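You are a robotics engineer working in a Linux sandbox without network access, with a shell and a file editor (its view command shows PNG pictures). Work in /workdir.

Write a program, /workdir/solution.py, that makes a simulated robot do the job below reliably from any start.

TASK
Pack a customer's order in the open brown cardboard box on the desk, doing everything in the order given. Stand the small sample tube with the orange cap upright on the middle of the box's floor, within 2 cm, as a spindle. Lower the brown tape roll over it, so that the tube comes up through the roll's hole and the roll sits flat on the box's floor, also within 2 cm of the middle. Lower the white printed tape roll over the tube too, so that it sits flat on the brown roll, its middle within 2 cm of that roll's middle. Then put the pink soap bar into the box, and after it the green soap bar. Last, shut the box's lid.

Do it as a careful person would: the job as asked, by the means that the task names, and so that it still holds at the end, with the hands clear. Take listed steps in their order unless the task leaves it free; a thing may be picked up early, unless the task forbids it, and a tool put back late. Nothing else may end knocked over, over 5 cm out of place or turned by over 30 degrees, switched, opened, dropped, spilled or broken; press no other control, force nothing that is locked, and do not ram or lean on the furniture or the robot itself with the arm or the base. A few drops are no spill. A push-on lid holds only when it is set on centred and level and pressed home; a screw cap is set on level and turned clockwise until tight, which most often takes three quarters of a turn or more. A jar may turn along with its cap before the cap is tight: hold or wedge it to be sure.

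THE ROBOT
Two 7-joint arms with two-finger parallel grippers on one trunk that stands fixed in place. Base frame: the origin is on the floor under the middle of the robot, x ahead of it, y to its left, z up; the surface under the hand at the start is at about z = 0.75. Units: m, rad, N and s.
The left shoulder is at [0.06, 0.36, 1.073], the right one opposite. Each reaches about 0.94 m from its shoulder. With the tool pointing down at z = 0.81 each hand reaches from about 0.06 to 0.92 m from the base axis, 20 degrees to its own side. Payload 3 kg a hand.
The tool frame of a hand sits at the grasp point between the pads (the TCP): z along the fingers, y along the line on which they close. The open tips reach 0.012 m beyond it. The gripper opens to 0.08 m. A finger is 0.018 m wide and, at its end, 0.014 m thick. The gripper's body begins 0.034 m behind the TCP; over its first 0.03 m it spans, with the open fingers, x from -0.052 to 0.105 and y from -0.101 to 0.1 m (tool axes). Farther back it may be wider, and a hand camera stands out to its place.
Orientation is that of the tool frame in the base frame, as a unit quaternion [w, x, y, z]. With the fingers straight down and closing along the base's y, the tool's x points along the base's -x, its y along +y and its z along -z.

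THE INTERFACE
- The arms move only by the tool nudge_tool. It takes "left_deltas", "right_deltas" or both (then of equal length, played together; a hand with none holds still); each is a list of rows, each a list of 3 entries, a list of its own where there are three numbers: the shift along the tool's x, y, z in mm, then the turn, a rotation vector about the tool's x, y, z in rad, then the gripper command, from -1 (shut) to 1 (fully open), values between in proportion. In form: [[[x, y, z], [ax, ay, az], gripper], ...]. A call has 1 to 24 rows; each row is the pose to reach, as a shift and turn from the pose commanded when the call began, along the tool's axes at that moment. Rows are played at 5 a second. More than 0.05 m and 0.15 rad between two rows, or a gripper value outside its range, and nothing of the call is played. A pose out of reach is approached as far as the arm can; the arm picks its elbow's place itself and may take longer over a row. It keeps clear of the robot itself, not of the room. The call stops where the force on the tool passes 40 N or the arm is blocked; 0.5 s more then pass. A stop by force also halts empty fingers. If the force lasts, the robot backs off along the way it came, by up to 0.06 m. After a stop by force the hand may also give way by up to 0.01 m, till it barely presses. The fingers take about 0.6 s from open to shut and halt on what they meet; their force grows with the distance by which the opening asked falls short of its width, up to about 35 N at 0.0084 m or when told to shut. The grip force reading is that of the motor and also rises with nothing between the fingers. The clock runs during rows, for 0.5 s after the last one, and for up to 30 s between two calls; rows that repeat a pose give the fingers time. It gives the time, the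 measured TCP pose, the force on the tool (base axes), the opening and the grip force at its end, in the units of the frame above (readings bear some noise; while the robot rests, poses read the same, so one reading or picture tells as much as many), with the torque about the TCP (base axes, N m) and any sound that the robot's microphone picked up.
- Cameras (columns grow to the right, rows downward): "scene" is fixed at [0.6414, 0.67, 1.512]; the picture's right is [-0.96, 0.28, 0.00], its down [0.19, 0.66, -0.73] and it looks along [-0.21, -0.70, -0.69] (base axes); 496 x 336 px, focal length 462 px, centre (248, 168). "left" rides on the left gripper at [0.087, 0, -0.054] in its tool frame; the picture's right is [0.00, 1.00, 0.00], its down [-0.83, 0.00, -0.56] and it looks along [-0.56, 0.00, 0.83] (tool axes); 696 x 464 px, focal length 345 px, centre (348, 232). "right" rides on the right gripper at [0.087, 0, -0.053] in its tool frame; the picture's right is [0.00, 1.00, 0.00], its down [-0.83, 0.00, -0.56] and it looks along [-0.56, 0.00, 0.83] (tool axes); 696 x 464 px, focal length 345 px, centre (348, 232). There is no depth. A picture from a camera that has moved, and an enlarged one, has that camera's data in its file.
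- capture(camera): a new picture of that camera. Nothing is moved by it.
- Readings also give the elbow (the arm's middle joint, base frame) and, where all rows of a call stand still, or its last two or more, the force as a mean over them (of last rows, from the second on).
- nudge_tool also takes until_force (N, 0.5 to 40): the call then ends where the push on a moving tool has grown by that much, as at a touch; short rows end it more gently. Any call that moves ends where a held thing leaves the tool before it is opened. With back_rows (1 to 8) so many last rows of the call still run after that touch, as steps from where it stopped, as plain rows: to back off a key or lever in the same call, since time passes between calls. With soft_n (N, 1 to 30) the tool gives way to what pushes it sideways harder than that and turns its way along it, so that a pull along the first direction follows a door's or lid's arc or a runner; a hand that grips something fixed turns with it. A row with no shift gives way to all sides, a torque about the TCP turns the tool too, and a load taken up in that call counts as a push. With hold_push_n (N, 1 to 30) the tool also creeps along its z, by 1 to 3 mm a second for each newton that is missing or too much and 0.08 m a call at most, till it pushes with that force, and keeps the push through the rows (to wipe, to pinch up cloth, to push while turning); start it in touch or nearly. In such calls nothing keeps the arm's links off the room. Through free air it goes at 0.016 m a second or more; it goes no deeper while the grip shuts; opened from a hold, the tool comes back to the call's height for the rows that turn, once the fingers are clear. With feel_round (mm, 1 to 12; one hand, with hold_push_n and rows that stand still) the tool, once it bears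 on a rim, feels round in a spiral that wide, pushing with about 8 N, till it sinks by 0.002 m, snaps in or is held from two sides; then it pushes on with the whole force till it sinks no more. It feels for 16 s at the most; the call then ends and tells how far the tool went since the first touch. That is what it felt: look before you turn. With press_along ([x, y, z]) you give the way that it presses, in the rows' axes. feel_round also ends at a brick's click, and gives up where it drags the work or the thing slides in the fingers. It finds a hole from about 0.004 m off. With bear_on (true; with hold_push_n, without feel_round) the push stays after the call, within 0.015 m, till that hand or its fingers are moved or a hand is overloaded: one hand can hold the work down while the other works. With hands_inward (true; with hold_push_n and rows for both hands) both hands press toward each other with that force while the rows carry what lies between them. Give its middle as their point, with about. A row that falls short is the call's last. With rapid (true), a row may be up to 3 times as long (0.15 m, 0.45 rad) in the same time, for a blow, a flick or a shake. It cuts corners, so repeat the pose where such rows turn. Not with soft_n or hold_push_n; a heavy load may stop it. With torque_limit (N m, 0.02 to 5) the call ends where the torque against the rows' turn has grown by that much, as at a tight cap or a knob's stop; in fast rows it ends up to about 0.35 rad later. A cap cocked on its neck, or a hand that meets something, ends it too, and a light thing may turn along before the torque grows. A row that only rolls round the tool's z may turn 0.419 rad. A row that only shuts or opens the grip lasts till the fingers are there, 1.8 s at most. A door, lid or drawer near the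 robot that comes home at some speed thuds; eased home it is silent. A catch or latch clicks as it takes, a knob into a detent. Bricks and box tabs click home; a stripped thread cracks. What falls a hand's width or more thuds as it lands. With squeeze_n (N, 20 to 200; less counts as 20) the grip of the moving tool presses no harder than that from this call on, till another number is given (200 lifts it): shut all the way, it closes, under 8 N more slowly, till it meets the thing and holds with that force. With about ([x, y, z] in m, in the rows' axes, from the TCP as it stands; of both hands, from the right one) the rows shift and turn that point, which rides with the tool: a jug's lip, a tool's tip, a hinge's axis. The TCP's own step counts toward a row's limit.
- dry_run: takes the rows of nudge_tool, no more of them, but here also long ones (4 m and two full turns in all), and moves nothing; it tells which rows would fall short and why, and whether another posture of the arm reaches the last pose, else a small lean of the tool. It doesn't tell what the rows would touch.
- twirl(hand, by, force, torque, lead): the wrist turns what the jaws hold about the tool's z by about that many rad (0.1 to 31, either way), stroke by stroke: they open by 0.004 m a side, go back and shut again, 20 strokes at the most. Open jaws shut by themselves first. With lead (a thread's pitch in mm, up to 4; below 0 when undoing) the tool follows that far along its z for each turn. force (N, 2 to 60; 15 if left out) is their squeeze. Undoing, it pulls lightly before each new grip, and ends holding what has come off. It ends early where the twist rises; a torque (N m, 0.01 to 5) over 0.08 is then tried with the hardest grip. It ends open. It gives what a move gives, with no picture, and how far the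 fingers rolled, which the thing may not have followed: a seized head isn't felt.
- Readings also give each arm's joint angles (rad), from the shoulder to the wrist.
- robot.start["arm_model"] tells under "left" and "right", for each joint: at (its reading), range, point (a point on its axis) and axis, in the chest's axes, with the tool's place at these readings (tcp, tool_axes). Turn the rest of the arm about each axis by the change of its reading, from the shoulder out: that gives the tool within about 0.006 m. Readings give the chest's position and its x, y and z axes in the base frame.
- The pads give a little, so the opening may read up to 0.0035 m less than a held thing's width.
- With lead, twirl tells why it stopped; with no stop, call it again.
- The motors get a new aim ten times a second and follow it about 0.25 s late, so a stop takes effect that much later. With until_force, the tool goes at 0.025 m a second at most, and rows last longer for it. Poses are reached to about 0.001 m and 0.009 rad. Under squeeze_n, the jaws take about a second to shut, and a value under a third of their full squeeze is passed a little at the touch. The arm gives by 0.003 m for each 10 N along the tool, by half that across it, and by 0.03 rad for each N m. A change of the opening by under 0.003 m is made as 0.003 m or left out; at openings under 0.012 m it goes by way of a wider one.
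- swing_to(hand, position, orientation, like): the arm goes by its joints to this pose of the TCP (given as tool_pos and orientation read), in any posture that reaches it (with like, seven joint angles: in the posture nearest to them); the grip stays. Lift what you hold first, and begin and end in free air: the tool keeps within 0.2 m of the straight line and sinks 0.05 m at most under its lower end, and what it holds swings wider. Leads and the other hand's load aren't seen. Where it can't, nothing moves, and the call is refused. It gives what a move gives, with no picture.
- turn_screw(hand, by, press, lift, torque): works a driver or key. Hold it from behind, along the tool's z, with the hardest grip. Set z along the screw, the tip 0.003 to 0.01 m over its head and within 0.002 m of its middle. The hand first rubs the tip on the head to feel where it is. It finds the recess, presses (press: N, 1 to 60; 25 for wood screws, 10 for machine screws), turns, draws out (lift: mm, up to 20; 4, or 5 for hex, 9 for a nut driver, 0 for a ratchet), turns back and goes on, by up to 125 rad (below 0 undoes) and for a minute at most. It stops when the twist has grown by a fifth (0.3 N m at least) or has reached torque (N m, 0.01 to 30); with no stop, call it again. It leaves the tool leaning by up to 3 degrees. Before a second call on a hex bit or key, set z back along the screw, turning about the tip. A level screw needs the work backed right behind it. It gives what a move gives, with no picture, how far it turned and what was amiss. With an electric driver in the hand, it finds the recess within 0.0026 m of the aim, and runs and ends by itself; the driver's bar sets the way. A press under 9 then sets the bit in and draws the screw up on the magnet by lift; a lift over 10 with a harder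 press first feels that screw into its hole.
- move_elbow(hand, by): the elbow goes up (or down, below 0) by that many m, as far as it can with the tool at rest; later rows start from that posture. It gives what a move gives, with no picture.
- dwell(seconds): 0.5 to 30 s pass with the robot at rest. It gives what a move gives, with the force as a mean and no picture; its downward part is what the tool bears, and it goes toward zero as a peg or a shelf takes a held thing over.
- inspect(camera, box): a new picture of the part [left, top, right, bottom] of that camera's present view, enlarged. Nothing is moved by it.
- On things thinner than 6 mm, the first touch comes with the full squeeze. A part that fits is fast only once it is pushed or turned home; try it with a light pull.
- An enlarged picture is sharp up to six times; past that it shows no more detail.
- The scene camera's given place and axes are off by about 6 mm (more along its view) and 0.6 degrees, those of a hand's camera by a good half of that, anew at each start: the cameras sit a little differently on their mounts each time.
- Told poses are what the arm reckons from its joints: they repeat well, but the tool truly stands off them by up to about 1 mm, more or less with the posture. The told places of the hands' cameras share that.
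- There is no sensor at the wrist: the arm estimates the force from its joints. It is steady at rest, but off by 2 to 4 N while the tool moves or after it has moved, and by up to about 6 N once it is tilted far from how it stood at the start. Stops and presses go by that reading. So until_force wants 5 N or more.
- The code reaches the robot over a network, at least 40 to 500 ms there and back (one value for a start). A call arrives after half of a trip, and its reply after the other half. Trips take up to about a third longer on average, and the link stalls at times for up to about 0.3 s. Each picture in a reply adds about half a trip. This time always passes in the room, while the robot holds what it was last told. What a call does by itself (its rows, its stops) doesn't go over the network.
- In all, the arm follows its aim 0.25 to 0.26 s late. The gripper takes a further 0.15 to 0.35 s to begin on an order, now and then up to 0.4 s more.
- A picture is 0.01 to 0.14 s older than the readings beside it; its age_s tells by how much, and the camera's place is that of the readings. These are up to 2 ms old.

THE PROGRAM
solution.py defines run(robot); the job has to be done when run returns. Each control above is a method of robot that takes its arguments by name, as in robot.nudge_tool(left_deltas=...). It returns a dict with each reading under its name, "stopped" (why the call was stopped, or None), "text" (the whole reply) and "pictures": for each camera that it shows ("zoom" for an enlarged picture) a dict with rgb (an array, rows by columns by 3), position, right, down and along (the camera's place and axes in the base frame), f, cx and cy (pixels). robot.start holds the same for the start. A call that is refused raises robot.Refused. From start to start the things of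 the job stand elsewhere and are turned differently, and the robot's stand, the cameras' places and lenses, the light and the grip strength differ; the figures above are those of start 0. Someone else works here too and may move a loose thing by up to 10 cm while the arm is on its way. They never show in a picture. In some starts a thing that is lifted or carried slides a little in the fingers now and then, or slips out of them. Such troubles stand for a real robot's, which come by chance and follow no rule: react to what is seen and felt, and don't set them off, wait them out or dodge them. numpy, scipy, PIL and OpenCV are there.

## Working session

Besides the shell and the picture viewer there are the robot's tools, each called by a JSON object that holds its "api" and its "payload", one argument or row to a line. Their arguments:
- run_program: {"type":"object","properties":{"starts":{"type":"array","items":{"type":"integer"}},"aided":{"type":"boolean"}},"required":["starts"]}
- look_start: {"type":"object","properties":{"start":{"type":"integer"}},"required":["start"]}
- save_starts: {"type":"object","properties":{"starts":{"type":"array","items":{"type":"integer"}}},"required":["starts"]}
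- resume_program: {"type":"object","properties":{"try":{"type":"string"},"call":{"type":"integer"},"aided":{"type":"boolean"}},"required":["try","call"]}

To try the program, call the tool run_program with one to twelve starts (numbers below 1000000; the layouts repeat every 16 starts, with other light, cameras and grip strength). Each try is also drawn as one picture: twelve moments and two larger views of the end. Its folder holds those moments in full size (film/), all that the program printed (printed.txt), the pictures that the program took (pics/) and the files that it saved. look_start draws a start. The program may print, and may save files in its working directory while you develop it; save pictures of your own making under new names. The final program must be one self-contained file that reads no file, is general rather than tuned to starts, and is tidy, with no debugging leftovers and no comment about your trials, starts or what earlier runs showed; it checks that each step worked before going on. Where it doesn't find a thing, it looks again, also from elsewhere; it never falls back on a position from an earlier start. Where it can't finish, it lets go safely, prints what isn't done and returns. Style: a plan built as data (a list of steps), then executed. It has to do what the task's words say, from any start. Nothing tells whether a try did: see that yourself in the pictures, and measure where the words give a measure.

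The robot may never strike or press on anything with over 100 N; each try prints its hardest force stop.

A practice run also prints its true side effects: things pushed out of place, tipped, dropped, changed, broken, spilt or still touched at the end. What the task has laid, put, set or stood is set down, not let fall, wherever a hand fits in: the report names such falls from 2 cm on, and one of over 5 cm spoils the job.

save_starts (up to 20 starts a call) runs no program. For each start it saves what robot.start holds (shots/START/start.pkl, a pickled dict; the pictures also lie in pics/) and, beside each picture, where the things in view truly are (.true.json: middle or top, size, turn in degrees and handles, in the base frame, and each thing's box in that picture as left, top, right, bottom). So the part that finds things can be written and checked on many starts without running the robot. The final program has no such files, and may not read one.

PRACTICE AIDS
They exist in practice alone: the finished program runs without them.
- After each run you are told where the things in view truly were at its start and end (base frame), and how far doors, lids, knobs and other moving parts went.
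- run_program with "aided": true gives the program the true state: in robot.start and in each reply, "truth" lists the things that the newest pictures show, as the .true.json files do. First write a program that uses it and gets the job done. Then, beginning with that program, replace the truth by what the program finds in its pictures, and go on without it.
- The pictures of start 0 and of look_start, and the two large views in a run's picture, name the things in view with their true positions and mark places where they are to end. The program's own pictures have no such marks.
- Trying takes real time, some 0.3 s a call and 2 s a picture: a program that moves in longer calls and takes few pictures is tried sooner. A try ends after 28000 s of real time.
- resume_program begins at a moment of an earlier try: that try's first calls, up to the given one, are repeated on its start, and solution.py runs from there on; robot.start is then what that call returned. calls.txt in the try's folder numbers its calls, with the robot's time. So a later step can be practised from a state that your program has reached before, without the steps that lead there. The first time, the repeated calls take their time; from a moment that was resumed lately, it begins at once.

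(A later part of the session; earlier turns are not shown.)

```bash
cd /workdir && wc -l src/*.py dev/wrap.py && cat src/a_head.py src/b_view.py
```

```text
   91 src/a_head.py
  336 src/b_view.py
  213 src/c_hand.py
  269 src/d_job.py
  153 src/e_plan.py
   51 dev/wrap.py
 1113 total
"""Pack an order: tube, two tape rolls over it, two soap bars, then shut the lid.

Things are found by fitting their outlines to the edges in the hand cameras' pictures.
The rolls are held from inside their holes, so that the hand stays over the middle of the
box. The hand does not fit down beside the rolls, so each soap bar is first stood on its
end and then lowered by its top. Lengths are in m, angles in degrees.
"""
from dataclasses import dataclass, replace

import cv2
import numpy as np
from scipy.ndimage import maximum_filter1d
from scipy.optimize import least_squares
from scipy.spatial import cKDTree
from scipy.spatial.transform import Rotation

DESK = 0.75
BOX_HALF = np.array([0.085, 0.142])  # across the box (x, away from the hinge) and along it
BOX_HEIGHT = 0.113
CARD = 0.004
FLOOR = DESK + CARD
RIM = DESK + BOX_HEIGHT
LID_OPEN = 120.0
LID_LENGTH = 0.17
TAB_LENGTH = 0.02
TUBE_RADIUS, TUBE_LENGTH, CAP_LENGTH = 0.0145, 0.075, 0.017
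ROLL_RADIUS, CORE_RADIUS, HOLE_RADIUS, ROLL_HEIGHT = 0.058, 0.038, 0.0353, 0.048
SOAP_HALF = np.array([0.038, 0.026, 0.012])
WIDE_OPEN = 0.08
DESK_AREA = np.array([[0.15, -0.24], [0.85, 0.65]])
UP = np.array([0.0, 0.0, 1.0])


# ---------------------------------------------------------------- geometry

def turn(axis, angle):
    cos, sin = np.cos(np.radians(angle)), np.sin(np.radians(angle))
    return np.roll([[1.0, 0.0, 0.0], [0.0, cos, -sin], [0.0, sin, cos]], "xyz".index(axis), (0, 1))


def heading(yaw):
    return np.array([np.cos(np.radians(yaw)), np.sin(np.radians(yaw)), 0.0])


def bearing(vector):
    return np.degrees(np.arctan2(vector[1], vector[0]))


def wrap(angle, middle=0.0):
    return (angle - middle + 180.0) % 360.0 - 180.0 + middle


def apart(a, b):
    """Level distance between two points."""
    return float(np.linalg.norm(np.asarray(a)[:2] - np.asarray(b)[:2]))


def circle(radius, z, count=24):
    angles = np.linspace(0, 2 * np.pi, count, endpoint=False)
    return np.c_[radius * np.cos(angles), radius * np.sin(angles), np.full(count, z)]


def rectangle(half, z):
    return np.array([[sx * half[0], sy * half[1], z] for sx, sy in ((1, 1), (-1, 1), (-1, -1), (1, -1))])


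def rounded_bar(half, corner=0.007, bevel=0.003):
    points = []
    for z, inset in ((half[2], bevel), (half[2] - bevel, 0.0)):
        for middle in rectangle(half[:2] - corner, 0.0):
            points += [middle + circle(corner - inset, side * z, 12) for side in (1, -1)]
    return np.vstack(points)


def block(low, high, step=0.006):
    """Points on the faces of a block."""
    ticks = [np.linspace(a, b, int(np.ceil((b - a) / step)) + 1) for a, b in zip(low, high)]
    points = np.stack(np.meshgrid(*ticks, indexing="ij"), -1).reshape(-1, 3)
    return points[(np.isclose(points, low) | np.isclose(points, high)).any(1)]


def along_loop(corners, measure, count):
    """Evenly spread points and tangents on a closed line; measure gives its corners' spacing."""
    lengths = np.linalg.norm(np.roll(measure, -1, 0) - measure, axis=1) + 1e-9
    starts = np.r_[0.0, np.cumsum(lengths)]
    at = (np.arange(count) + 0.5) / count * starts[-1]
    side = np.searchsorted(starts, at) - 1
    chord = (np.roll(corners, -1, 0) - corners)[side]
    points = corners[side] + chord * ((at - starts[side]) / lengths[side])[:, None]
    return points, chord / (np.linalg.norm(chord, axis=1, keepdims=True) + 1e-12)


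# ---------------------------------------------------------------- pictures

class View:
    """A picture with its camera, its edges, and the parts that the hand hides."""

    def __init__(self, picture, offset=None, hidden=()):
        self.told = picture
        self.focal = picture["f"]
        self.centre = np.array([picture["cx"], picture["cy"]]) - 0.5
        self.mount(np.zeros(6) if offset is None else offset)
        logs = np.log(picture["rgb"].astype(np.float32) + 10.0)
        red, green, blue = logs[..., 0], logs[..., 1], logs[..., 2]
        self.size = np.array(red.shape[::-1])
        # Desk, paper and card all lie on a line from grey to brown. Warmth runs along that
        # line; tint runs across it, from green to pink.
        self.warmth = cv2.GaussianBlur(red - blue, (0, 0), 2.0)
        self.tint = cv2.GaussianBlur(red - green - 0.75 * (green - blue), (0, 0), 2.5)
        self.light = cv2.GaussianBlur(logs.max(2), (0, 0), 2.0)
        self.light -= np.percentile(self.light, 65)
        self.clear = np.ones(red.shape, np.uint8)
        for points in hidden:
            pixels = self.project(points[self.depth(points) > 0.02]).astype(np.int32)
            cv2.fillConvexPoly(self.clear, cv2.convexHull(pixels), 0)
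        self.clear = cv2.erode(self.clear, np.ones((25, 25), np.uint8))
        self._find_edges([cv2.GaussianBlur(logs.mean(2), (0, 0), 0.9), 1.5 * self.warmth, 3.0 * self.tint])

    def mount(self, offset):
        """Correct the told camera by a shift and a turn along its own axes."""
        axes = np.array([self.told[key] for key in ("right", "down", "along")], float)
        self.position = np.asarray(self.told["position"]) + offset[:3] @ axes
        self.axes = Rotation.from_rotvec(offset[3:]).as_matrix().T @ axes

    def _find_edges(self, layers):
        slopes = [(cv2.Scharr(layer, cv2.CV_32F, 1, 0) / 32, cv2.Scharr(layer, cv2.CV_32F, 0, 1) / 32)
                  for layer in layers]
        cos2 = sum(gx * gx - gy * gy for gx, gy in slopes)
        sin2 = sum(2 * gx * gy for gx, gy in slopes)
        cos2, sin2 = cv2.GaussianBlur(cos2, (0, 0), 0.7), cv2.GaussianBlur(sin2, (0, 0), 0.7)
        strength = np.sqrt(np.hypot(cos2, sin2))
        angle = 0.5 * np.arctan2(sin2, cos2)
        nx, ny = np.cos(angle), np.sin(angle)
        rows, columns = np.indices(strength.shape, dtype=np.float32)
        before, after = (cv2.remap(strength, columns + s * nx, rows + s * ny, cv2.INTER_LINEAR,
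                                   borderMode=cv2.BORDER_REPLICATE) for s in (-1, 1))
        least = max(0.004, 2.0 * float(np.percentile(strength, 35)))
        ridge = (strength > before) & (strength >= after) & (strength > least) & (self.clear > 0)
        before, peak, after = before[ridge], strength[ridge], after[ridge]
        shift = 0.5 * (before - after) / (before - 2 * peak + after)
        self.normals = np.c_[nx[ridge], ny[ridge]]
        self.edges = np.c_[columns[ridge], rows[ridge]] + shift[:, None] * self.normals
        self.weights = np.r_[np.clip(peak / (2.0 * least), 0, 1), 0.0]
        self._trees = {}

    def depth(self, points):
        return (points - self.position) @ self.axes[2]

    def project(self, points):
        local = (points - self.position) @ self.axes.T
        return local[..., :2] / np.maximum(local[..., 2:], 1e-3) * self.focal + self.centre

    def _lookup(self, layer, pixels):
        index = np.clip(np.rint(pixels), 0, self.size - 1).astype(int)
        return layer[index[..., 1], index[..., 0]]

    def sample(self, layer, points):
        return self._lookup(layer, self.project(points))

    def shows(self, points):
        pixels = self.project(points)
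        inside = ((pixels > 3) & (pixels < self.size - 4)).all(-1)
        return inside & (self._lookup(self.clear, pixels) > 0)

    def match(self, points, tangents, slack):
        """For each point of an outline: how well an edge bears it out (0 to 1), and which edge.

        slack is the miss, in pixels, that still counts; the edge's direction counts too."""
        slack = 1.3 ** np.rint(np.log(slack) / np.log(1.3))

        def keys(pixels, normals):
            nx, ny = normals[..., 0], normals[..., 1]
            return np.concatenate([pixels / slack, 1.6 * np.stack([nx * nx - ny * ny, 2 * nx * ny], -1)], -1)

        if slack not in self._trees:
            self._trees[slack] = cKDTree(keys(self.edges, self.normals), balanced_tree=False)
        pixels = self.project(points)
        way = self.project(points + 1e-3 * tangents) - pixels
        way /= np.linalg.norm(way, axis=-1, keepdims=True) + 1e-9
        miss, index = self._trees[slack].query(keys(pixels, way[..., ::-1] * [1, -1]), distance_upper_bound=2.5)
        return np.exp(-0.5 * miss ** 2) * self.weights[index] * self.shows(points), index

    def support(self, points, tangents, slack):
        """The share of an outline that edges bear out; an outline mostly unseen scores low."""
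        seen = np.maximum(self.shows(points).sum(-1), 0.5 * points.shape[-2])
        return self.match(points, tangents, slack)[0].sum(-1) / seen

    def misses(self, points, index):
        return ((self.project(points) - self.edges[index]) * self.normals[index]).sum(-1)


# ---------------------------------------------------------------- things

def around(view, layer, places, radius, count=8):
    return view.sample(layer, places[:, None] + circle(radius, 0.0, count))


def is_cap(view, places):
    """Whether places are warm, not dark, and unlike their surroundings; glare may pale the orange."""
    contrast = 0.0
    for layer, weight in ((view.warmth, 1.0), (view.light, 1.0), (view.tint, 3.0)):
        nearby = around(view, layer, places, 0.024, 12)
        contrast += weight * np.abs(nearby - view.sample(layer, places)[:, None])
    warm = around(view, view.warmth, places, 0.005, 4).min(1) > 0.3
    return warm & (np.median(contrast, axis=1) > 0.12) & (view.sample(view.light, places) > -0.6)


def is_brown_ring(view, places):
    return np.median(around(view, view.warmth, places, 0.048, 12), axis=1) > 0.34


def is_pastel(view, places, least_tint):
    """How well places pass for soap: bright, and pinker (or greener, below 0) than their surroundings."""
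    tint = around(view, view.tint, places, 0.008).mean(1) - np.median(around(view, view.tint, places, 0.06, 16), 1)
    light = around(view, view.light, places, 0.008).min(1)
    return (tint / least_tint > 1) * (light > -0.6) * np.minimum(1.0, 1.1 + light)


@dataclass(frozen=True, eq=False)
class Kind:
    """What a thing looks like, in its own frame."""
    name: str
    hull: np.ndarray  # points whose convex hull is the thing
    loops: tuple  # sharp edges round its top face
    rests: dict  # how it may rest: name -> (turn, yaws to try)
    colour: object  # (view, points on its top) -> how well the colour fits there, 0 to 1
    slack: float = 0.004  # coarseness of the search
    least_score: float = 0.42


def tube_kind():
    top, foot = CAP_LENGTH / 2, CAP_LENGTH / 2 - TUBE_LENGTH
    hull = np.vstack([circle(TUBE_RADIUS, top), circle(TUBE_RADIUS, -top), circle(TUBE_RADIUS - 0.001, foot)])
    rests = {"upright": (np.eye(3), [0]), "lying": (turn("y", 90), range(0, 360, 6))}
    return Kind("tube", hull, (circle(TUBE_RADIUS - 0.0003, top),), rests, is_cap)


def roll_kind(name, colour):
    top = ROLL_HEIGHT / 2
    hull = np.vstack([circle(ROLL_RADIUS, top), circle(ROLL_RADIUS, -top)])
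    loops = tuple(circle(radius, top, 48) for radius in (ROLL_RADIUS - 0.0003, CORE_RADIUS, HOLE_RADIUS))
    return Kind(name, hull, loops, {"upright": (np.eye(3), [0])}, colour)


def soap_kind(name, colour):
    yaws = range(0, 180, 9)
    rests = {"lying": (np.eye(3), yaws), "on edge": (turn("x", 90), yaws), "upright": (turn("y", -90), yaws)}
    return Kind(name, rounded_bar(SOAP_HALF), (), rests, colour)


TUBE = tube_kind()
BROWN_ROLL = roll_kind("brown tape roll", is_brown_ring)
WHITE_ROLL = roll_kind("white tape roll", lambda view, places: ~is_brown_ring(view, places))
PINK_SOAP = soap_kind("pink soap bar", lambda view, places: is_pastel(view, places, 0.015))
GREEN_SOAP = soap_kind("green soap bar", lambda view, places: is_pastel(view, places, -0.035))
BOX = Kind("box", np.vstack([rectangle(BOX_HALF, 0.0), rectangle(BOX_HALF, BOX_HEIGHT)]),
           (rectangle(BOX_HALF, BOX_HEIGHT), rectangle(BOX_HALF - CARD, BOX_HEIGHT)),
           {"upright": (np.eye(3), range(-30, 31, 3))},
           lambda view, places: np.ones(len(places), bool), slack=0.007, least_score=0.36)
ROLLS, SOAPS = (BROWN_ROLL, WHITE_ROLL), (PINK_SOAP, GREEN_SOAP)
GOODS = (TUBE, *ROLLS, *SOAPS)


@dataclass(frozen=True, eq=False)
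class Thing:
    """A thing at rest on a level surface."""
    kind: Kind
    rest: str
    xy: np.ndarray
    yaw: float
    level: float = DESK
    score: float = 0.0

    @property
    def axes(self):
        return turn("z", self.yaw) @ self.kind.rests[self.rest][0]

    @property
    def position(self):
        return np.r_[self.xy, self.level - (self.kind.hull @ self.kind.rests[self.rest][0][2]).min()]

    @property
    def hull(self):
        return self.kind.hull @ self.axes.T + self.position

    @property
    def top(self):
        return self.hull[:, 2].max()

    def solids(self):
        """Convex pieces that make up the thing; the box has four walls and an open lid."""
        if self.kind is not BOX:
            return [self.hull]
        outer, inner = (loop @ self.axes.T + self.position for loop in BOX.loops)
        walls = [np.array([outer[i - 1], outer[i], inner[i - 1], inner[i]]) for i in range(4)]
        radii = np.linspace(0.0, LID_LENGTH + TAB_LENGTH, 25)
        return walls + [np.array([lid_point(self, LID_OPEN, radius, side * BOX_HALF[1]) for radius in pair
                                  for side in (1, -1)]) for pair in zip(radii, radii[1:])]

    def local(self, x, y, z):
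        """The point at height z that lies x along the thing's heading and y to the left of it."""
        return np.r_[self.xy, z] + x * heading(self.yaw) + y * heading(self.yaw + 90)

    def outline(self, view, count):
        """Points and tangents of the edges that the thing shows to a camera."""
        axes, position = self.axes, self.position
        lines = []
        if axes[2, 2] > 0.9:
            for loop in self.kind.loops:
                loop = loop @ axes.T + position
                lines.append(along_loop(loop, loop, count))
        if self.kind is not BOX:
            hull = self.kind.hull @ axes.T + position
            pixels = view.project(hull).astype(np.float32)
            ring = cv2.convexHull(pixels, returnPoints=False)[:, 0]
            lines.append(along_loop(hull[ring], pixels[ring], count))
        return tuple(np.vstack(part) for part in zip(*lines))


def lid_point(box, angle, radius, along, behind=0.0):
    """A point of the lid when it is open by angle, or one behind its outer face."""
    out, _, up = turn("y", -angle) @ [radius, 0.0, behind]
    return box.local(out - BOX_HALF[0], along, RIM + up)


def pixel_size(view, thing):
    return max(view.depth(np.r_[thing.xy, thing.top]), 0.05) / view.focal


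def refine(view, thing, rises=False):
    """Slide and turn a thing until its outline lies on the picture's edges, and score it.

    With rises, its height is fitted too."""
    fine = max(1.2, 0.0007 / pixel_size(view, thing))
    turns = len(thing.kind.rests[thing.rest][1]) > 1
    for slack in np.geomspace(max(0.8 * thing.kind.slack / pixel_size(view, thing), fine), fine, 9):
        points, tangents = thing.outline(view, 72)
        weights, index = view.match(points, tangents, slack)
        used = weights > 0.05
        if used.sum() < 12:
            return replace(thing, score=0.0)
        points, index, root = points[used], index[used], np.sqrt(weights[used])
        misses = view.misses(points, index)
        ways = (heading(0), heading(90), UP * rises, np.cross(UP, points - thing.position) * 10.0 * turns)
        slopes = np.stack([view.misses(points + 1e-4 * way, index) - misses for way in ways], 1)
        slopes *= root[:, None] / 1e-4
        step = np.linalg.solve(slopes.T @ slopes + 1e5 * np.eye(4), -slopes.T @ (misses * root))
        thing = replace(thing, xy=thing.xy + step[:2], level=thing.level + step[2],
                        yaw=thing.yaw + np.degrees(10.0 * step[3]))
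    points, tangents = thing.outline(view, 72)
    score = view.support(points, tangents, fine)
    if turns and thing.kind is not BOX:  # plain shapes must be borne out all round
        parts = np.where(view.shows(points), view.match(points, tangents, fine)[0], 0.25)
        score = np.sort(sum(np.roll(parts, shift) for shift in range(12)) / 12)[:48].mean()
    return replace(thing, score=float(score))


def likeness(view, thing):
    """How well the colours fit a thing in its place; a lying tube also shows its pale label."""
    top = np.r_[thing.xy, thing.top]
    if thing.kind is TUBE and thing.rest == "lying":
        cap, label = view.sample(view.warmth, np.array([top, top - 0.03 * heading(thing.yaw)]))
        if label > 0.7 * cap:
            return 0.0
    return thing.kind.colour(view, top[None])[0]


def search(view, kind, middle, reach, level=DESK, rests=None):
    """The best fit of a kind of thing within reach of a point, or None."""
    step = 1.3 * kind.slack
    ticks = np.arange(-round(reach / step), round(reach / step) + 1) * step
    cells = np.stack(np.meshgrid(ticks, ticks), -1).reshape(-1, 2)
    cells = cells[np.linalg.norm(cells, axis=1) <= reach] + np.asarray(middle)[:2]
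    cells = cells[((cells > DESK_AREA[0]) & (cells < DESK_AREA[1])).all(1)]
    fits = []
    for rest in rests or kind.rests:
        top = Thing(kind, rest, np.zeros(2), 0.0, level).top
        places = np.c_[cells, np.full(len(cells), top)]
        places = places[view.shows(places) | (kind is BOX)]
        places = places[kind.colour(view, places) > 0, :2] if len(places) else cells[:0]
        tiles, member = np.unique(np.floor(places / (8 * step)), axis=0, return_inverse=True)
        guesses = []
        for tile in range(len(tiles)):
            group = places[member.ravel() == tile]
            shifts = np.c_[group - group.mean(0), np.zeros(len(group))]
            for yaw in kind.rests[rest][1]:
                thing = Thing(kind, rest, group.mean(0), yaw, level)
                points, tangents = thing.outline(view, 24)
                scores = view.support(points + shifts[:, None], tangents, kind.slack / pixel_size(view, thing))
                guesses += [replace(thing, xy=group[i], score=scores[i]) for i in np.argsort(-scores)[:2]]
        fits += [refine(view, guess) for guess in sorted(guesses, key=lambda guess: -guess.score)[:10]]
    fits = [replace(fit, score=fit.score * likeness(view, fit)) for fit in fits]
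    return max(fits, key=lambda fit: fit.score, default=None)


# Straight edges of one finger in the tool frame, in mm; y counts from the pad's face.
FINGER_EDGES = np.array([
    [(7.3, 12.9, 10.5), (6.5, 1.0, 10.8)], [(8.9, 9.3, 8.0), (9.0, 9.4, -5.8)],
    [(8.7, 14.4, 7.9), (8.7, 14.6, -5.8)], [(7.8, 8.0, -6.3), (-8.9, 8.3, -6.0)],
    [(-9.0, 8.4, -5.7), (-8.8, 0.4, -5.6)], [(-9.1, 0.4, -5.7), (-9.1, 0.3, 0.7)],
    [(9.0, 15.7, -6.2), (10.4, 22.3, -18.3)]]) / 1000


def calibrate(picture, tcp, axes):
    """How a hand's camera truly sits, from where it shows the open fingers; None if it doesn't."""
    view = View(picture)
    starts, chords = FINGER_EDGES[:, 0] + [0, WIDE_OPEN / 2, 0], FINGER_EDGES[:, 1] - FINGER_EDGES[:, 0]
    points = np.vstack([starts + share * chords for share in np.linspace(0.1, 0.9, 12)])
    tangents = np.tile(chords / np.linalg.norm(chords, axis=1, keepdims=True), (12, 1))
    points, tangents = (np.r_[part, part * [1, -1, 1]] @ axes.T for part in (points, tangents))
    points += tcp
    ticks = np.arange(-9, 10) * 0.001
    shifts = np.stack(np.meshgrid(ticks, ticks, ticks), -1).reshape(-1, 3)
    shifts = shifts[np.linalg.norm(shifts, axis=1) < 0.0095] * [1, 1, 1.7]
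    scores = view.support(points[::3] - (shifts @ view.axes)[:, None], tangents[::3], 3.0)
    offset = np.r_[shifts[scores.argmax()], 0.0, 0.0, 0.0]
    spread = np.r_[0.002, 0.002, [0.0045] * 4]

    def misses(values, used, index):
        view.mount(values)
        return np.r_[4.0 * values / spread, view.misses(points[used], index[used])]

    for slack in (3.0, 2.0, 1.5, 1.2):
        view.mount(offset)
        weights, index = view.match(points, tangents, slack)
        offset = least_squares(misses, offset, x_scale=spread, loss="soft_l1", args=(weights > 0.2, index)).x
    return offset if view.support(points, tangents, 1.2) > 0.6 else None
```

```bash
cd /workdir && cat src/c_hand.py src/d_job.py
```

```text
# ---------------------------------------------------------------- hands

class Trouble(Exception):
    """Something did not go as planned; the step may be tried again."""


@dataclass(frozen=True, eq=False)
class Pose:
    """A pose of the tool. At yaw 0 its camera is on the robot's side; tilt raises the camera."""
    position: np.ndarray
    yaw: float
    tilt: float = 0.0

    @property
    def axes(self):
        return turn("z", self.yaw) @ turn("y", 180.0 + self.tilt)

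    def raised(self, by):
        return replace(self, position=self.position + by * UP)

    def carry(self, points):
        return points @ self.axes.T + self.position


CAMERA_PLACE, CAMERA_VIEW = np.array([0.087, 0.0, -0.054]), np.array([-0.56, 0.0, 0.83])
HAND_BODY = np.vstack([
    block((-0.02, -0.1, -0.1), (0.02, 0.1, -0.034)),
    block((-0.052, -0.018, -0.082), (-0.02, 0.018, -0.046)),
    block((0.02, -0.02, -0.1), (0.08, 0.02, -0.062)),
    block((-0.013, -0.02, -0.013), (0.013, 0.02, 0.013)) @ turn("y", -34).T + [0.0885, 0.0, -0.065],
    block((-0.06, -0.06, -0.26), (0.06, 0.06, -0.1), 0.012)])
FINGER = np.vstack([block((-0.009, 0.0, -0.006), (0.009, 0.0146, 0.012)),
                    block((-0.0105, 0.008, -0.034), (0.0105, 0.026, -0.012))])


def fingers(opening):
    finger = FINGER + [0.0, opening / 2, 0.0]
    return [finger, finger * [1, -1, 1]]


@dataclass(frozen=True)
class Jaws:
    """Openings for one way of holding a thing."""
    approach: float
    command: float
    holding: float
    easing: float  # change of the opening that lets go
    squeeze: float = 200.0


INSIDE_JAWS = Jaws(approach=0.02, command=0.06, holding=0.043, easing=-0.0065)


def outside_jaws(thing):
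    """Jaws for gripping a tube or a bar across its heading."""
    width = round(float(np.ptp(thing.hull @ heading(thing.yaw + 90))), 3)
    return Jaws(min(width + 0.032, WIDE_OPEN), 0.0, width, 0.011, 25.0 if thing.kind is TUBE else 200.0)


@dataclass(frozen=True, eq=False)
class Way:
    """One way of moving a thing: which hand takes it how, and where it sets it down."""
    hand: object
    jaws: Jaws
    thing: Thing
    grip: Pose
    result: Thing
    goal: Pose
    drawback: float = 0.0

    @property
    def load(self):
        """The thing's hull in the tool's frame."""
        return (self.thing.hull - self.grip.position) @ self.grip.axes


class Hand:
    """One arm with its gripper and camera."""

    def __init__(self, robot, name):
        self.robot, self.name = robot, name
        self.side = 1 if name == "left" else -1
        self.shoulder = np.array(robot.start["chest position"]) + [0.06, 0.36 * self.side, 0.0]
        self.home = Pose(np.array([0.42, 0.46 * self.side, 1.15]), 0.0)
        self.readings = robot.start
        self.opening = WIDE_OPEN
        self.way = None  # set while the hand has hold of a thing
        self.camera_offset = None

    @property
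    def position(self):
        return np.array(self.readings[self.name + "_tool_pos"])

    @property
    def axes(self):
        return Rotation.from_quat(np.roll(self.readings[self.name + "_orientation"], -1)).as_matrix()

    @property
    def pose(self):
        axes = self.axes
        yaw = bearing(axes[:, 1]) - 90.0
        return Pose(self.position, yaw, np.degrees(np.arctan2(-axes[:, 2] @ heading(yaw), -axes[2, 2])))

    @property
    def width(self):
        return self.readings[self.name + "_grip_width"]

    @property
    def holds(self):
        return self.way is not None and abs(self.width - self.way.jaws.command) > 0.006

    def parts(self):
        """The fingers and their load, each as points in the tool's frame."""
        return fingers(self.width) + ([self.way.load] if self.way else [])

    def _easy_yaw(self, pose):
        """The yaw at which the wrist is in the middle of its range."""
        return bearing(pose.position - self.shoulder) - 45.0 * self.side

    def route(self, poses, step, swing=8.0):
        """Poses at most step and swing apart, from the first of poses (left out) through the others."""
        marks = [np.r_[pose.position, wrap(pose.yaw, self._easy_yaw(pose)), pose.tilt] for pose in poses]
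        route = []
        for start, end in zip(marks, marks[1:]):
            span = end - start
            count = int(np.ceil(max(np.linalg.norm(span[:3]) / step, np.linalg.norm(span[3:]) / swing, 1.0) - 1e-6))
            route += [Pose(mark[:3], *mark[3:]) for mark in np.linspace(start, end, count + 1)[1:]]
        return route

    def strain(self, pose):
        """0 for a pose in easy reach, up to 1 near the arm's limits, more beyond them."""
        along = pose.axes[:, 2]
        arm = self.shoulder - (pose.position - 0.207 * along)
        stretch = np.hypot(arm @ along, np.linalg.norm(np.cross(arm, along)) - 0.088)
        twist = abs(wrap(pose.yaw - self._easy_yaw(pose)))
        return max(0.0, (stretch - 0.6) / 0.1, (0.32 - stretch) / 0.1, (twist - 110.0) / 42.0)

    def effort(self, poses):
        """A cost for going through these poses; infinite if one is out of reach."""
        strain = max(self.strain(pose) for pose in poses)
        if strain > 1.0:
            return np.inf
        return 0.6 * strain ** 2 + 0.03 * len(self.route([self.pose, *poses], 0.1, 20.0))

    def _rows(self, route):
        position, axes = self.position, self.axes
        command = 2.0 * self.opening / WIDE_OPEN - 1.0
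        return {self.name + "_deltas": [[((pose.position - position) @ axes * 1000).tolist(),
                                         Rotation.from_matrix(axes.T @ pose.axes).as_rotvec().tolist(), command]
                                        for pose in route]}

    def reaches(self, poses):
        """Whether the robot itself finds the way through these poses in reach."""
        route = self.route([self.pose, *poses], 1.0, 45.0)
        return "every row is in reach" in self.robot.dry_run(**self._rows(route))["text"]

    def move(self, poses, step=0.045, feel=None):
        """Go through poses. With feel (N) a touch ends the move, and True tells of it."""
        route = self.route([self.pose, *poses], step)
        options = {"until_force": feel} if feel else {}
        for first in range(0, len(route), 20):
            self.readings = self.robot.nudge_tool(**self._rows(route[first:first + 20]), **options)
            stopped = self.readings["stopped"]
            if self.way and not self.holds:
                raise Trouble(f"the {self.way.thing.kind.name} slipped out of the fingers")
            if stopped and feel and "force" in stopped:
                return True
            if stopped:
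                raise Trouble(f"the {self.name} hand was stopped: {stopped}")
        if np.linalg.norm(self.position - route[-1].position) > 0.01:
            raise Trouble(f"the {self.name} hand fell short of its pose")
        return False

    def lower(self, pose, beyond=0.0):
        """Go down gently to a pose, and on by beyond, until a touch; tells how far above the pose it ends."""
        height = self.position[2] - pose.position[2]
        near = min(0.012, height)
        if not self.move([pose.raised(height), pose.raised(near)], 0.02, feel=7.0):
            self.move([pose.raised(-beyond)], 0.003, feel=5.0)
        return self.position[2] - pose.position[2]

    def set_jaws(self, opening, **options):
        self.opening = opening
        self.readings = self.robot.nudge_tool(**self._rows([self.pose]), **options)

    def look(self):
        picture = self.robot.capture(camera=self.name)["pictures"][self.name]
        if self.camera_offset is None and self.width > WIDE_OPEN - 0.001:
            self.camera_offset = calibrate(picture, self.position, self.axes)
        hidden = [self.pose.carry(part) for part in self.parts()]
        return View(picture, self.camera_offset, hidden)


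class Terrain:
    """How high the known things stand over each place of the desk, widened by a margin."""
    CELL, CORNER = 0.002, np.array([-0.1, -0.8])

    def __init__(self, things, margin, ground):
        heights = np.full((600, 800), ground, np.float32)
        solids = [solid for thing in things for solid in thing.solids()]
        for solid in sorted(solids, key=lambda solid: solid[:, 2].max()):
            outline = cv2.convexHull(self._cells(solid)[:, ::-1].astype(np.int32))
            cv2.fillConvexPoly(heights, outline, max(ground, solid[:, 2].max()))
        size = 2 * round(margin / self.CELL) + 1
        self.heights = cv2.dilate(heights, cv2.getStructuringElement(cv2.MORPH_ELLIPSE, (size, size)))

    def _cells(self, points):
        return np.clip(np.rint((points[:, :2] - self.CORNER) / self.CELL), 0, [599, 799]).astype(int)

    def clearance(self, points):
        return float((points[:, 2] - self.heights[tuple(self._cells(points).T)]).min())


# ---------------------------------------------------------------- the workplace

HOVER = 0.08  # height of the last look before a grip
TIPPED = 42.0  # tilt at which a lying thing is taken to be stood up
BOX_TILT = 15.0  # tilt at which the hand and its camera fit into the box
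DESK_MIDDLE = np.array([0.55, 0.15])
OVERVIEWS = ((0.62, -0.02), (0.62, 0.22))
CLOSER_LOOKS = ((0.7, 0.1), (0.7, -0.08), (0.5, -0.12), (0.48, 0.08), (0.5, 0.28), (0.7, 0.28),
                (0.55, 0.45), (0.32, 0.35), (0.32, 0.15))


class Job:
    """The two hands and what they know of the desk."""

    def __init__(self, robot):
        self.robot = robot
        self.hands = [Hand(robot, "right"), Hand(robot, "left")]
        self.things = {}  # kind -> where it was last seen
        self.hints = {}  # kind -> where to look first when it is lost
        self.spots = {}  # kind -> where it first stood, which is a level place on the desk

    @property
    def box(self):
        return self.things[BOX]

    def in_box(self, xy):
        return BOX in self.things and (np.abs((xy - self.box.xy) @ self.box.axes[:2, :2]) < BOX_HALF).all()

    def level_for(self, kind):
        """The height in the box on which a thing belongs."""
        return FLOOR + ROLL_HEIGHT if kind is WHITE_ROLL else FLOOR

    # ------------------------------------------------------------ getting about

    def travel(self, hand, goal):
        """Go to a pose in free air, over whatever stands on the way. A load is carried low."""
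        for other in self.hands:
            if other is not hand and apart(other.position, other.home.position) > 0.03 and goal is not hand.home:
                self.travel(other, other.home)
        step = 0.03 if hand.way else 0.045
        route = [hand.pose, *hand.route([hand.pose, goal], step)]
        terrain = Terrain(self.things.values(), 0.018, DESK + 0.04)
        points = np.vstack([HAND_BODY, *hand.parts(), *fingers(hand.opening if not hand.way else hand.width)])
        planned = np.array([pose.position[2] for pose in route])
        heights = planned + 0.015 - [terrain.clearance(pose.carry(points)) for pose in route]
        heights = maximum_filter1d(np.maximum(heights, planned.min() if hand.way else planned), 3)
        heights = np.minimum(np.maximum.accumulate(heights), np.maximum.accumulate(heights[::-1])[::-1])
        end = goal.raised(max(0.0, 0.015 - terrain.clearance(goal.carry(points))))
        hand.move([pose.raised(by) for pose, by in zip(route, heights - planned)] + [end], step)

    def look_at(self, point, distance, yaws=range(0, 360, 30), hands=None):
        """A picture of a point, taken steeply from above with the handier hand."""
        options = []
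        for hand in hands or self.hands:
            for yaw in yaws:
                pose = Pose(np.asarray(point), yaw, 27.0)
                pose = replace(pose, position=pose.carry(-CAMERA_PLACE - distance * CAMERA_VIEW))
                options.append((hand.effort([pose]), hand, pose))
        effort, hand, pose = min(options, key=lambda option: option[0])
        if effort == np.inf:
            raise Trouble("no hand can look there")
        hand.opening = WIDE_OPEN
        self.travel(hand, pose)
        return hand.look()

    # ------------------------------------------------------------ finding things

    def notice(self, view, kind, middle, reach, level=DESK, rests=None):
        """Note where a picture shows a thing, if it does."""
        thing = search(view, kind, middle, reach, level, rests)
        if thing is None or thing.score < kind.least_score:
            return None
        if level > DESK and not self.in_box(thing.xy):
            return None
        if level <= FLOOR and kind is not BOX:
            thing = refine(view, replace(thing, level=FLOOR if self.in_box(thing.xy) else DESK))
        self.things[kind] = thing
        return thing

    def survey(self):
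        """Find the box, and get an overview of the desk with each hand."""
        for x, y, distance in ((0.35, -0.05, 0.33), (0.38, 0.1, 0.36), (0.38, -0.18, 0.36), (0.45, 0.0, 0.38)):
            view = self.look_at((x, y, RIM), distance, [0.0])
            if self.notice(view, BOX, (x, y), 0.2):
                break
        else:
            raise Trouble("the box is not to be seen")
        views = [view] + [self.look_at((*place, DESK), 0.35, hands=[hand]) for hand, place in zip(self.hands, OVERVIEWS)]
        for kind in GOODS:
            usual = next(iter(kind.rests))
            fits = [fit for fit in (search(view, kind, DESK_MIDDLE, 0.42, DESK, [usual]) for view in views) if fit]
            best = max(fits, key=lambda fit: fit.score, default=None)
            if best and best.score > kind.least_score:
                self.things[kind], self.spots[kind] = best, best.xy

    def look_into_box(self, aside=0.0, is_open=True):
        """A picture from above the box. An open box is measured afresh; what is packed goes along with it."""
        for distance in (0.25, 0.25, 0.33):
            before = self.box
            view = self.look_at(before.local(0.015, aside, RIM), distance, [before.yaw])
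            if not is_open:
                return view
            if self.notice(view, BOX, before.xy, 0.13):
                for kind, thing in self.things.items():
                    if thing.level > DESK and apart(before.xy, self.box.xy) > 0.007:
                        self.things[kind] = replace(thing, xy=thing.xy + self.box.xy - before.xy)
                if apart(before.xy, self.box.xy) < 0.025:
                    return view
        raise Trouble("the box is not to be seen")

    def find(self, kind):
        """Look for a thing from one place after another, on the desk and on what is packed."""
        for place in ([self.hints[kind]] if kind in self.hints else []) + [*CLOSER_LOOKS, self.box.xy]:
            try:
                view = self.look_at((*place, DESK), 0.3)
            except Trouble:
                continue
            tops = [thing.top for thing in self.things.values() if thing.kind in ROLLS and thing.level > DESK]
            if (tops and self.notice(view, kind, self.box.xy, 0.07, max(tops))) or self.notice(view, kind, place, 0.25):
                return
        raise Trouble(f"the {kind.name} is not to be seen")

    def lose(self, kind, hint):
        self.things.pop(kind, None)
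        self.hints[kind] = np.asarray(hint)[:2]

    # ------------------------------------------------------------ ways to move a thing

    def ways_to_box(self, thing, hand):
        """Take an upright thing by its top, to go to its place in the box."""
        box, level = self.box, self.level_for(thing.kind)
        if thing.kind in SOAPS:
            taken = [other.xy for other in self.things.values() if other.kind in SOAPS and other.level == FLOOR]
            ends = [box.local(0.018, side * 0.098, 0.0)[:2] for side in (1, -1)]
            ends = [end for end in ends if all(apart(end, other) > 0.1 for other in taken)]
            goals = [(end, box.yaw + quarter) for end in ends for quarter in (90, -90)]
            jaws, depth, tilt, yaws = outside_jaws(thing), 0.003, 0.0, (thing.yaw, thing.yaw + 180)
        else:
            goals = [(box.xy, box.yaw)]
            jaws, depth = (INSIDE_JAWS, 0.001) if thing.kind in ROLLS else (outside_jaws(thing), 0.01)
            tilt, yaws = BOX_TILT, box.yaw + np.arange(0, 360, 15)
        height = thing.top - depth - thing.level
        for yaw in yaws:
            for xy, goal_yaw in goals:
                facing_in = (box.xy - xy) @ heading(goal_yaw)[:2] >= 0
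                yield Way(hand, jaws, thing, Pose(np.r_[thing.xy, thing.level + height], yaw, tilt),
                          replace(thing, xy=xy, yaw=goal_yaw, level=level),
                          Pose(np.r_[xy, level + height], goal_yaw, tilt), 0.0 if facing_in else 0.3)

    def ways_to_stand(self, thing, hand):
        """Take a lying thing by one end, to stand it on the other; failing that, just to lay it elsewhere."""
        for yaw in (thing.yaw,) if thing.kind is TUBE else (thing.yaw, thing.yaw + 180):
            extent = (thing.hull - thing.position) @ heading(yaw)
            inset = extent.max() - 0.012
            height = max(0.018, thing.top - thing.level - 0.016)
            point = np.r_[thing.xy, thing.level + height] + inset * heading(yaw)
            for spot in [*self.spots.values()] or [thing.xy]:
                for goal_yaw in range(0, 360, 30):
                    result = replace(thing, xy=spot, yaw=goal_yaw, level=DESK)
                    yield Way(hand, outside_jaws(thing), thing, Pose(point, yaw, TIPPED), replace(result, rest="upright"),
                              Pose(np.r_[spot, DESK + inset - extent.min()], goal_yaw, TIPPED - 90), spot[0])
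                    if apart(spot, thing.xy) > 0.04:
                        goal = np.r_[spot, DESK + height] + inset * heading(goal_yaw)
                        for tilt in (-15.0, 0.0, 20.0):
                            yield Way(hand, outside_jaws(thing), thing, Pose(point, yaw, tilt), result,
                                      Pose(goal, goal_yaw, tilt), spot[0] + 3.0)

    def choose(self, thing):
        """The easiest way to move a thing on that is in reach and leaves room round the hand."""
        others = [other for other in self.things.values() if other.kind is not thing.kind]
        roomy, tight = Terrain(others, 0.02, 0.0), Terrain(others, 0.004, 0.0)
        ways = self.ways_to_box if thing.rest == "upright" else self.ways_to_stand
        rated = []
        for way in sorted((way for hand in self.hands for way in ways(thing, hand)), key=lambda way: way.drawback):
            if len(rated) >= 8 and way.drawback > sorted(rated, key=lambda entry: entry[0])[7][0]:
                break
            poses = [way.grip.raised(HOVER), way.grip, way.goal.raised(HOVER), way.goal]
            cost = way.hand.effort(poses) + way.drawback
            if cost == np.inf:
                continue
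            shape = np.vstack([HAND_BODY, *fingers(way.jaws.approach)])
            points = way.grip.carry(shape)
            if way.result.level == DESK:
                points = np.vstack([points, way.goal.carry(shape), way.result.hull])
            if tight.clearance(points) > 0.001:
                rated.append((cost + (roomy.clearance(points) < 0.01), way, poses))
        for _, way, poses in sorted(rated, key=lambda entry: entry[0])[:8]:
            if way.hand.reaches(poses):
                return way
        raise Trouble(f"no hand can get at the {thing.kind.name}")

    # ------------------------------------------------------------ handling

    def pick_up(self, kind):
        """Take hold of a thing after a last look from right above it, and lift it."""
        if kind not in self.things:
            self.find(kind)
        way = self.choose(self.things[kind])
        for _ in range(4):
            hand = way.hand
            hand.opening = way.jaws.approach
            self.travel(hand, way.grip.raised(HOVER))
            view = hand.look()
            for other in list(self.things.values()):
                if other.kind in GOODS and other.kind is not kind and other.level == DESK:
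                    self.notice(view, other.kind, other.xy, 0.11)
            if not self.notice(view, kind, way.thing.xy, 0.11, way.thing.level):
                self.lose(kind, way.thing.xy)
                self.find(kind)
                way = self.choose(self.things[kind])
                continue
            aimed, way = way, self.choose(self.things[kind])
            if way.hand is hand and way.jaws == aimed.jaws and way.grip.tilt == aimed.grip.tilt \
                    and apart(way.grip.position, hand.position) < 0.015 and abs(wrap(way.grip.yaw - aimed.grip.yaw)) < 20:
                break
        else:
            raise Trouble(f"the {kind.name} does not stay where it was seen")
        self.lose(kind, way.thing.xy)
        if hand.lower(way.grip) > 0.004:
            hand.move([hand.pose.raised(HOVER)])
            raise Trouble(f"the hand met something above the {kind.name}")
        hand.way = way
        hand.set_jaws(way.jaws.command, squeeze_n=way.jaws.squeeze)
        if abs(hand.width - way.jaws.holding) > 0.007:
            raise Trouble(f"the fingers missed the {kind.name}")
        hand.move([hand.pose.raised(0.05)], 0.02)
        return way

    def let_go(self, hand):
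        opening = (hand.width if hand.holds else hand.way.jaws.holding) + hand.way.jaws.easing
        hand.way = None
        hand.set_jaws(min(opening, WIDE_OPEN))
        hand.move([hand.pose.raised(0.03), hand.pose.raised(0.09)], 0.03)

    def set_down(self, hand, goal, result):
        """Lower the load until it is borne, and let go."""
        on_rim = result.kind in SOAPS and result.level == FLOOR
        beyond = goal.position[2] - (RIM - 0.033) if on_rim else 0.008
        if hand.lower(goal, beyond) > 0.016 and hand.lower(goal, beyond) > 0.016:
            hand.move([hand.pose.raised(0.05)], 0.02)
            raise Trouble(f"the {result.kind.name} met something on its way down")
        self.things[result.kind] = result
        self.let_go(hand)

    def check_box_unmoved(self, view):
        box = self.box
        kept, best = refine(view, box), search(view, BOX, box.xy, 0.11)
        best = best if best and best.score > kept.score + 0.08 else kept
        if best.score < 0.2 or apart(best.xy, box.xy) > 0.008:
            raise Trouble("the box has been moved")

    def recover(self):
        """Put back whatever a hand still holds, and get the fingers clear."""
        for hand in self.hands:
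            way = hand.way
            try:
                if hand.holds:
                    self.travel(hand, way.grip.raised(0.05))
                    self.set_down(hand, way.grip, way.thing)
            except Trouble as trouble:
                print(f"While putting it back, {trouble}.")
            if hand.holds:
                hand.lower(replace(hand.pose, position=np.r_[hand.position[:2], way.grip.position[2]]))
            if hand.way:
                self.lose(way.thing.kind, hand.position)
                self.let_go(hand)
                self.robot.dwell(seconds=1.5)
```

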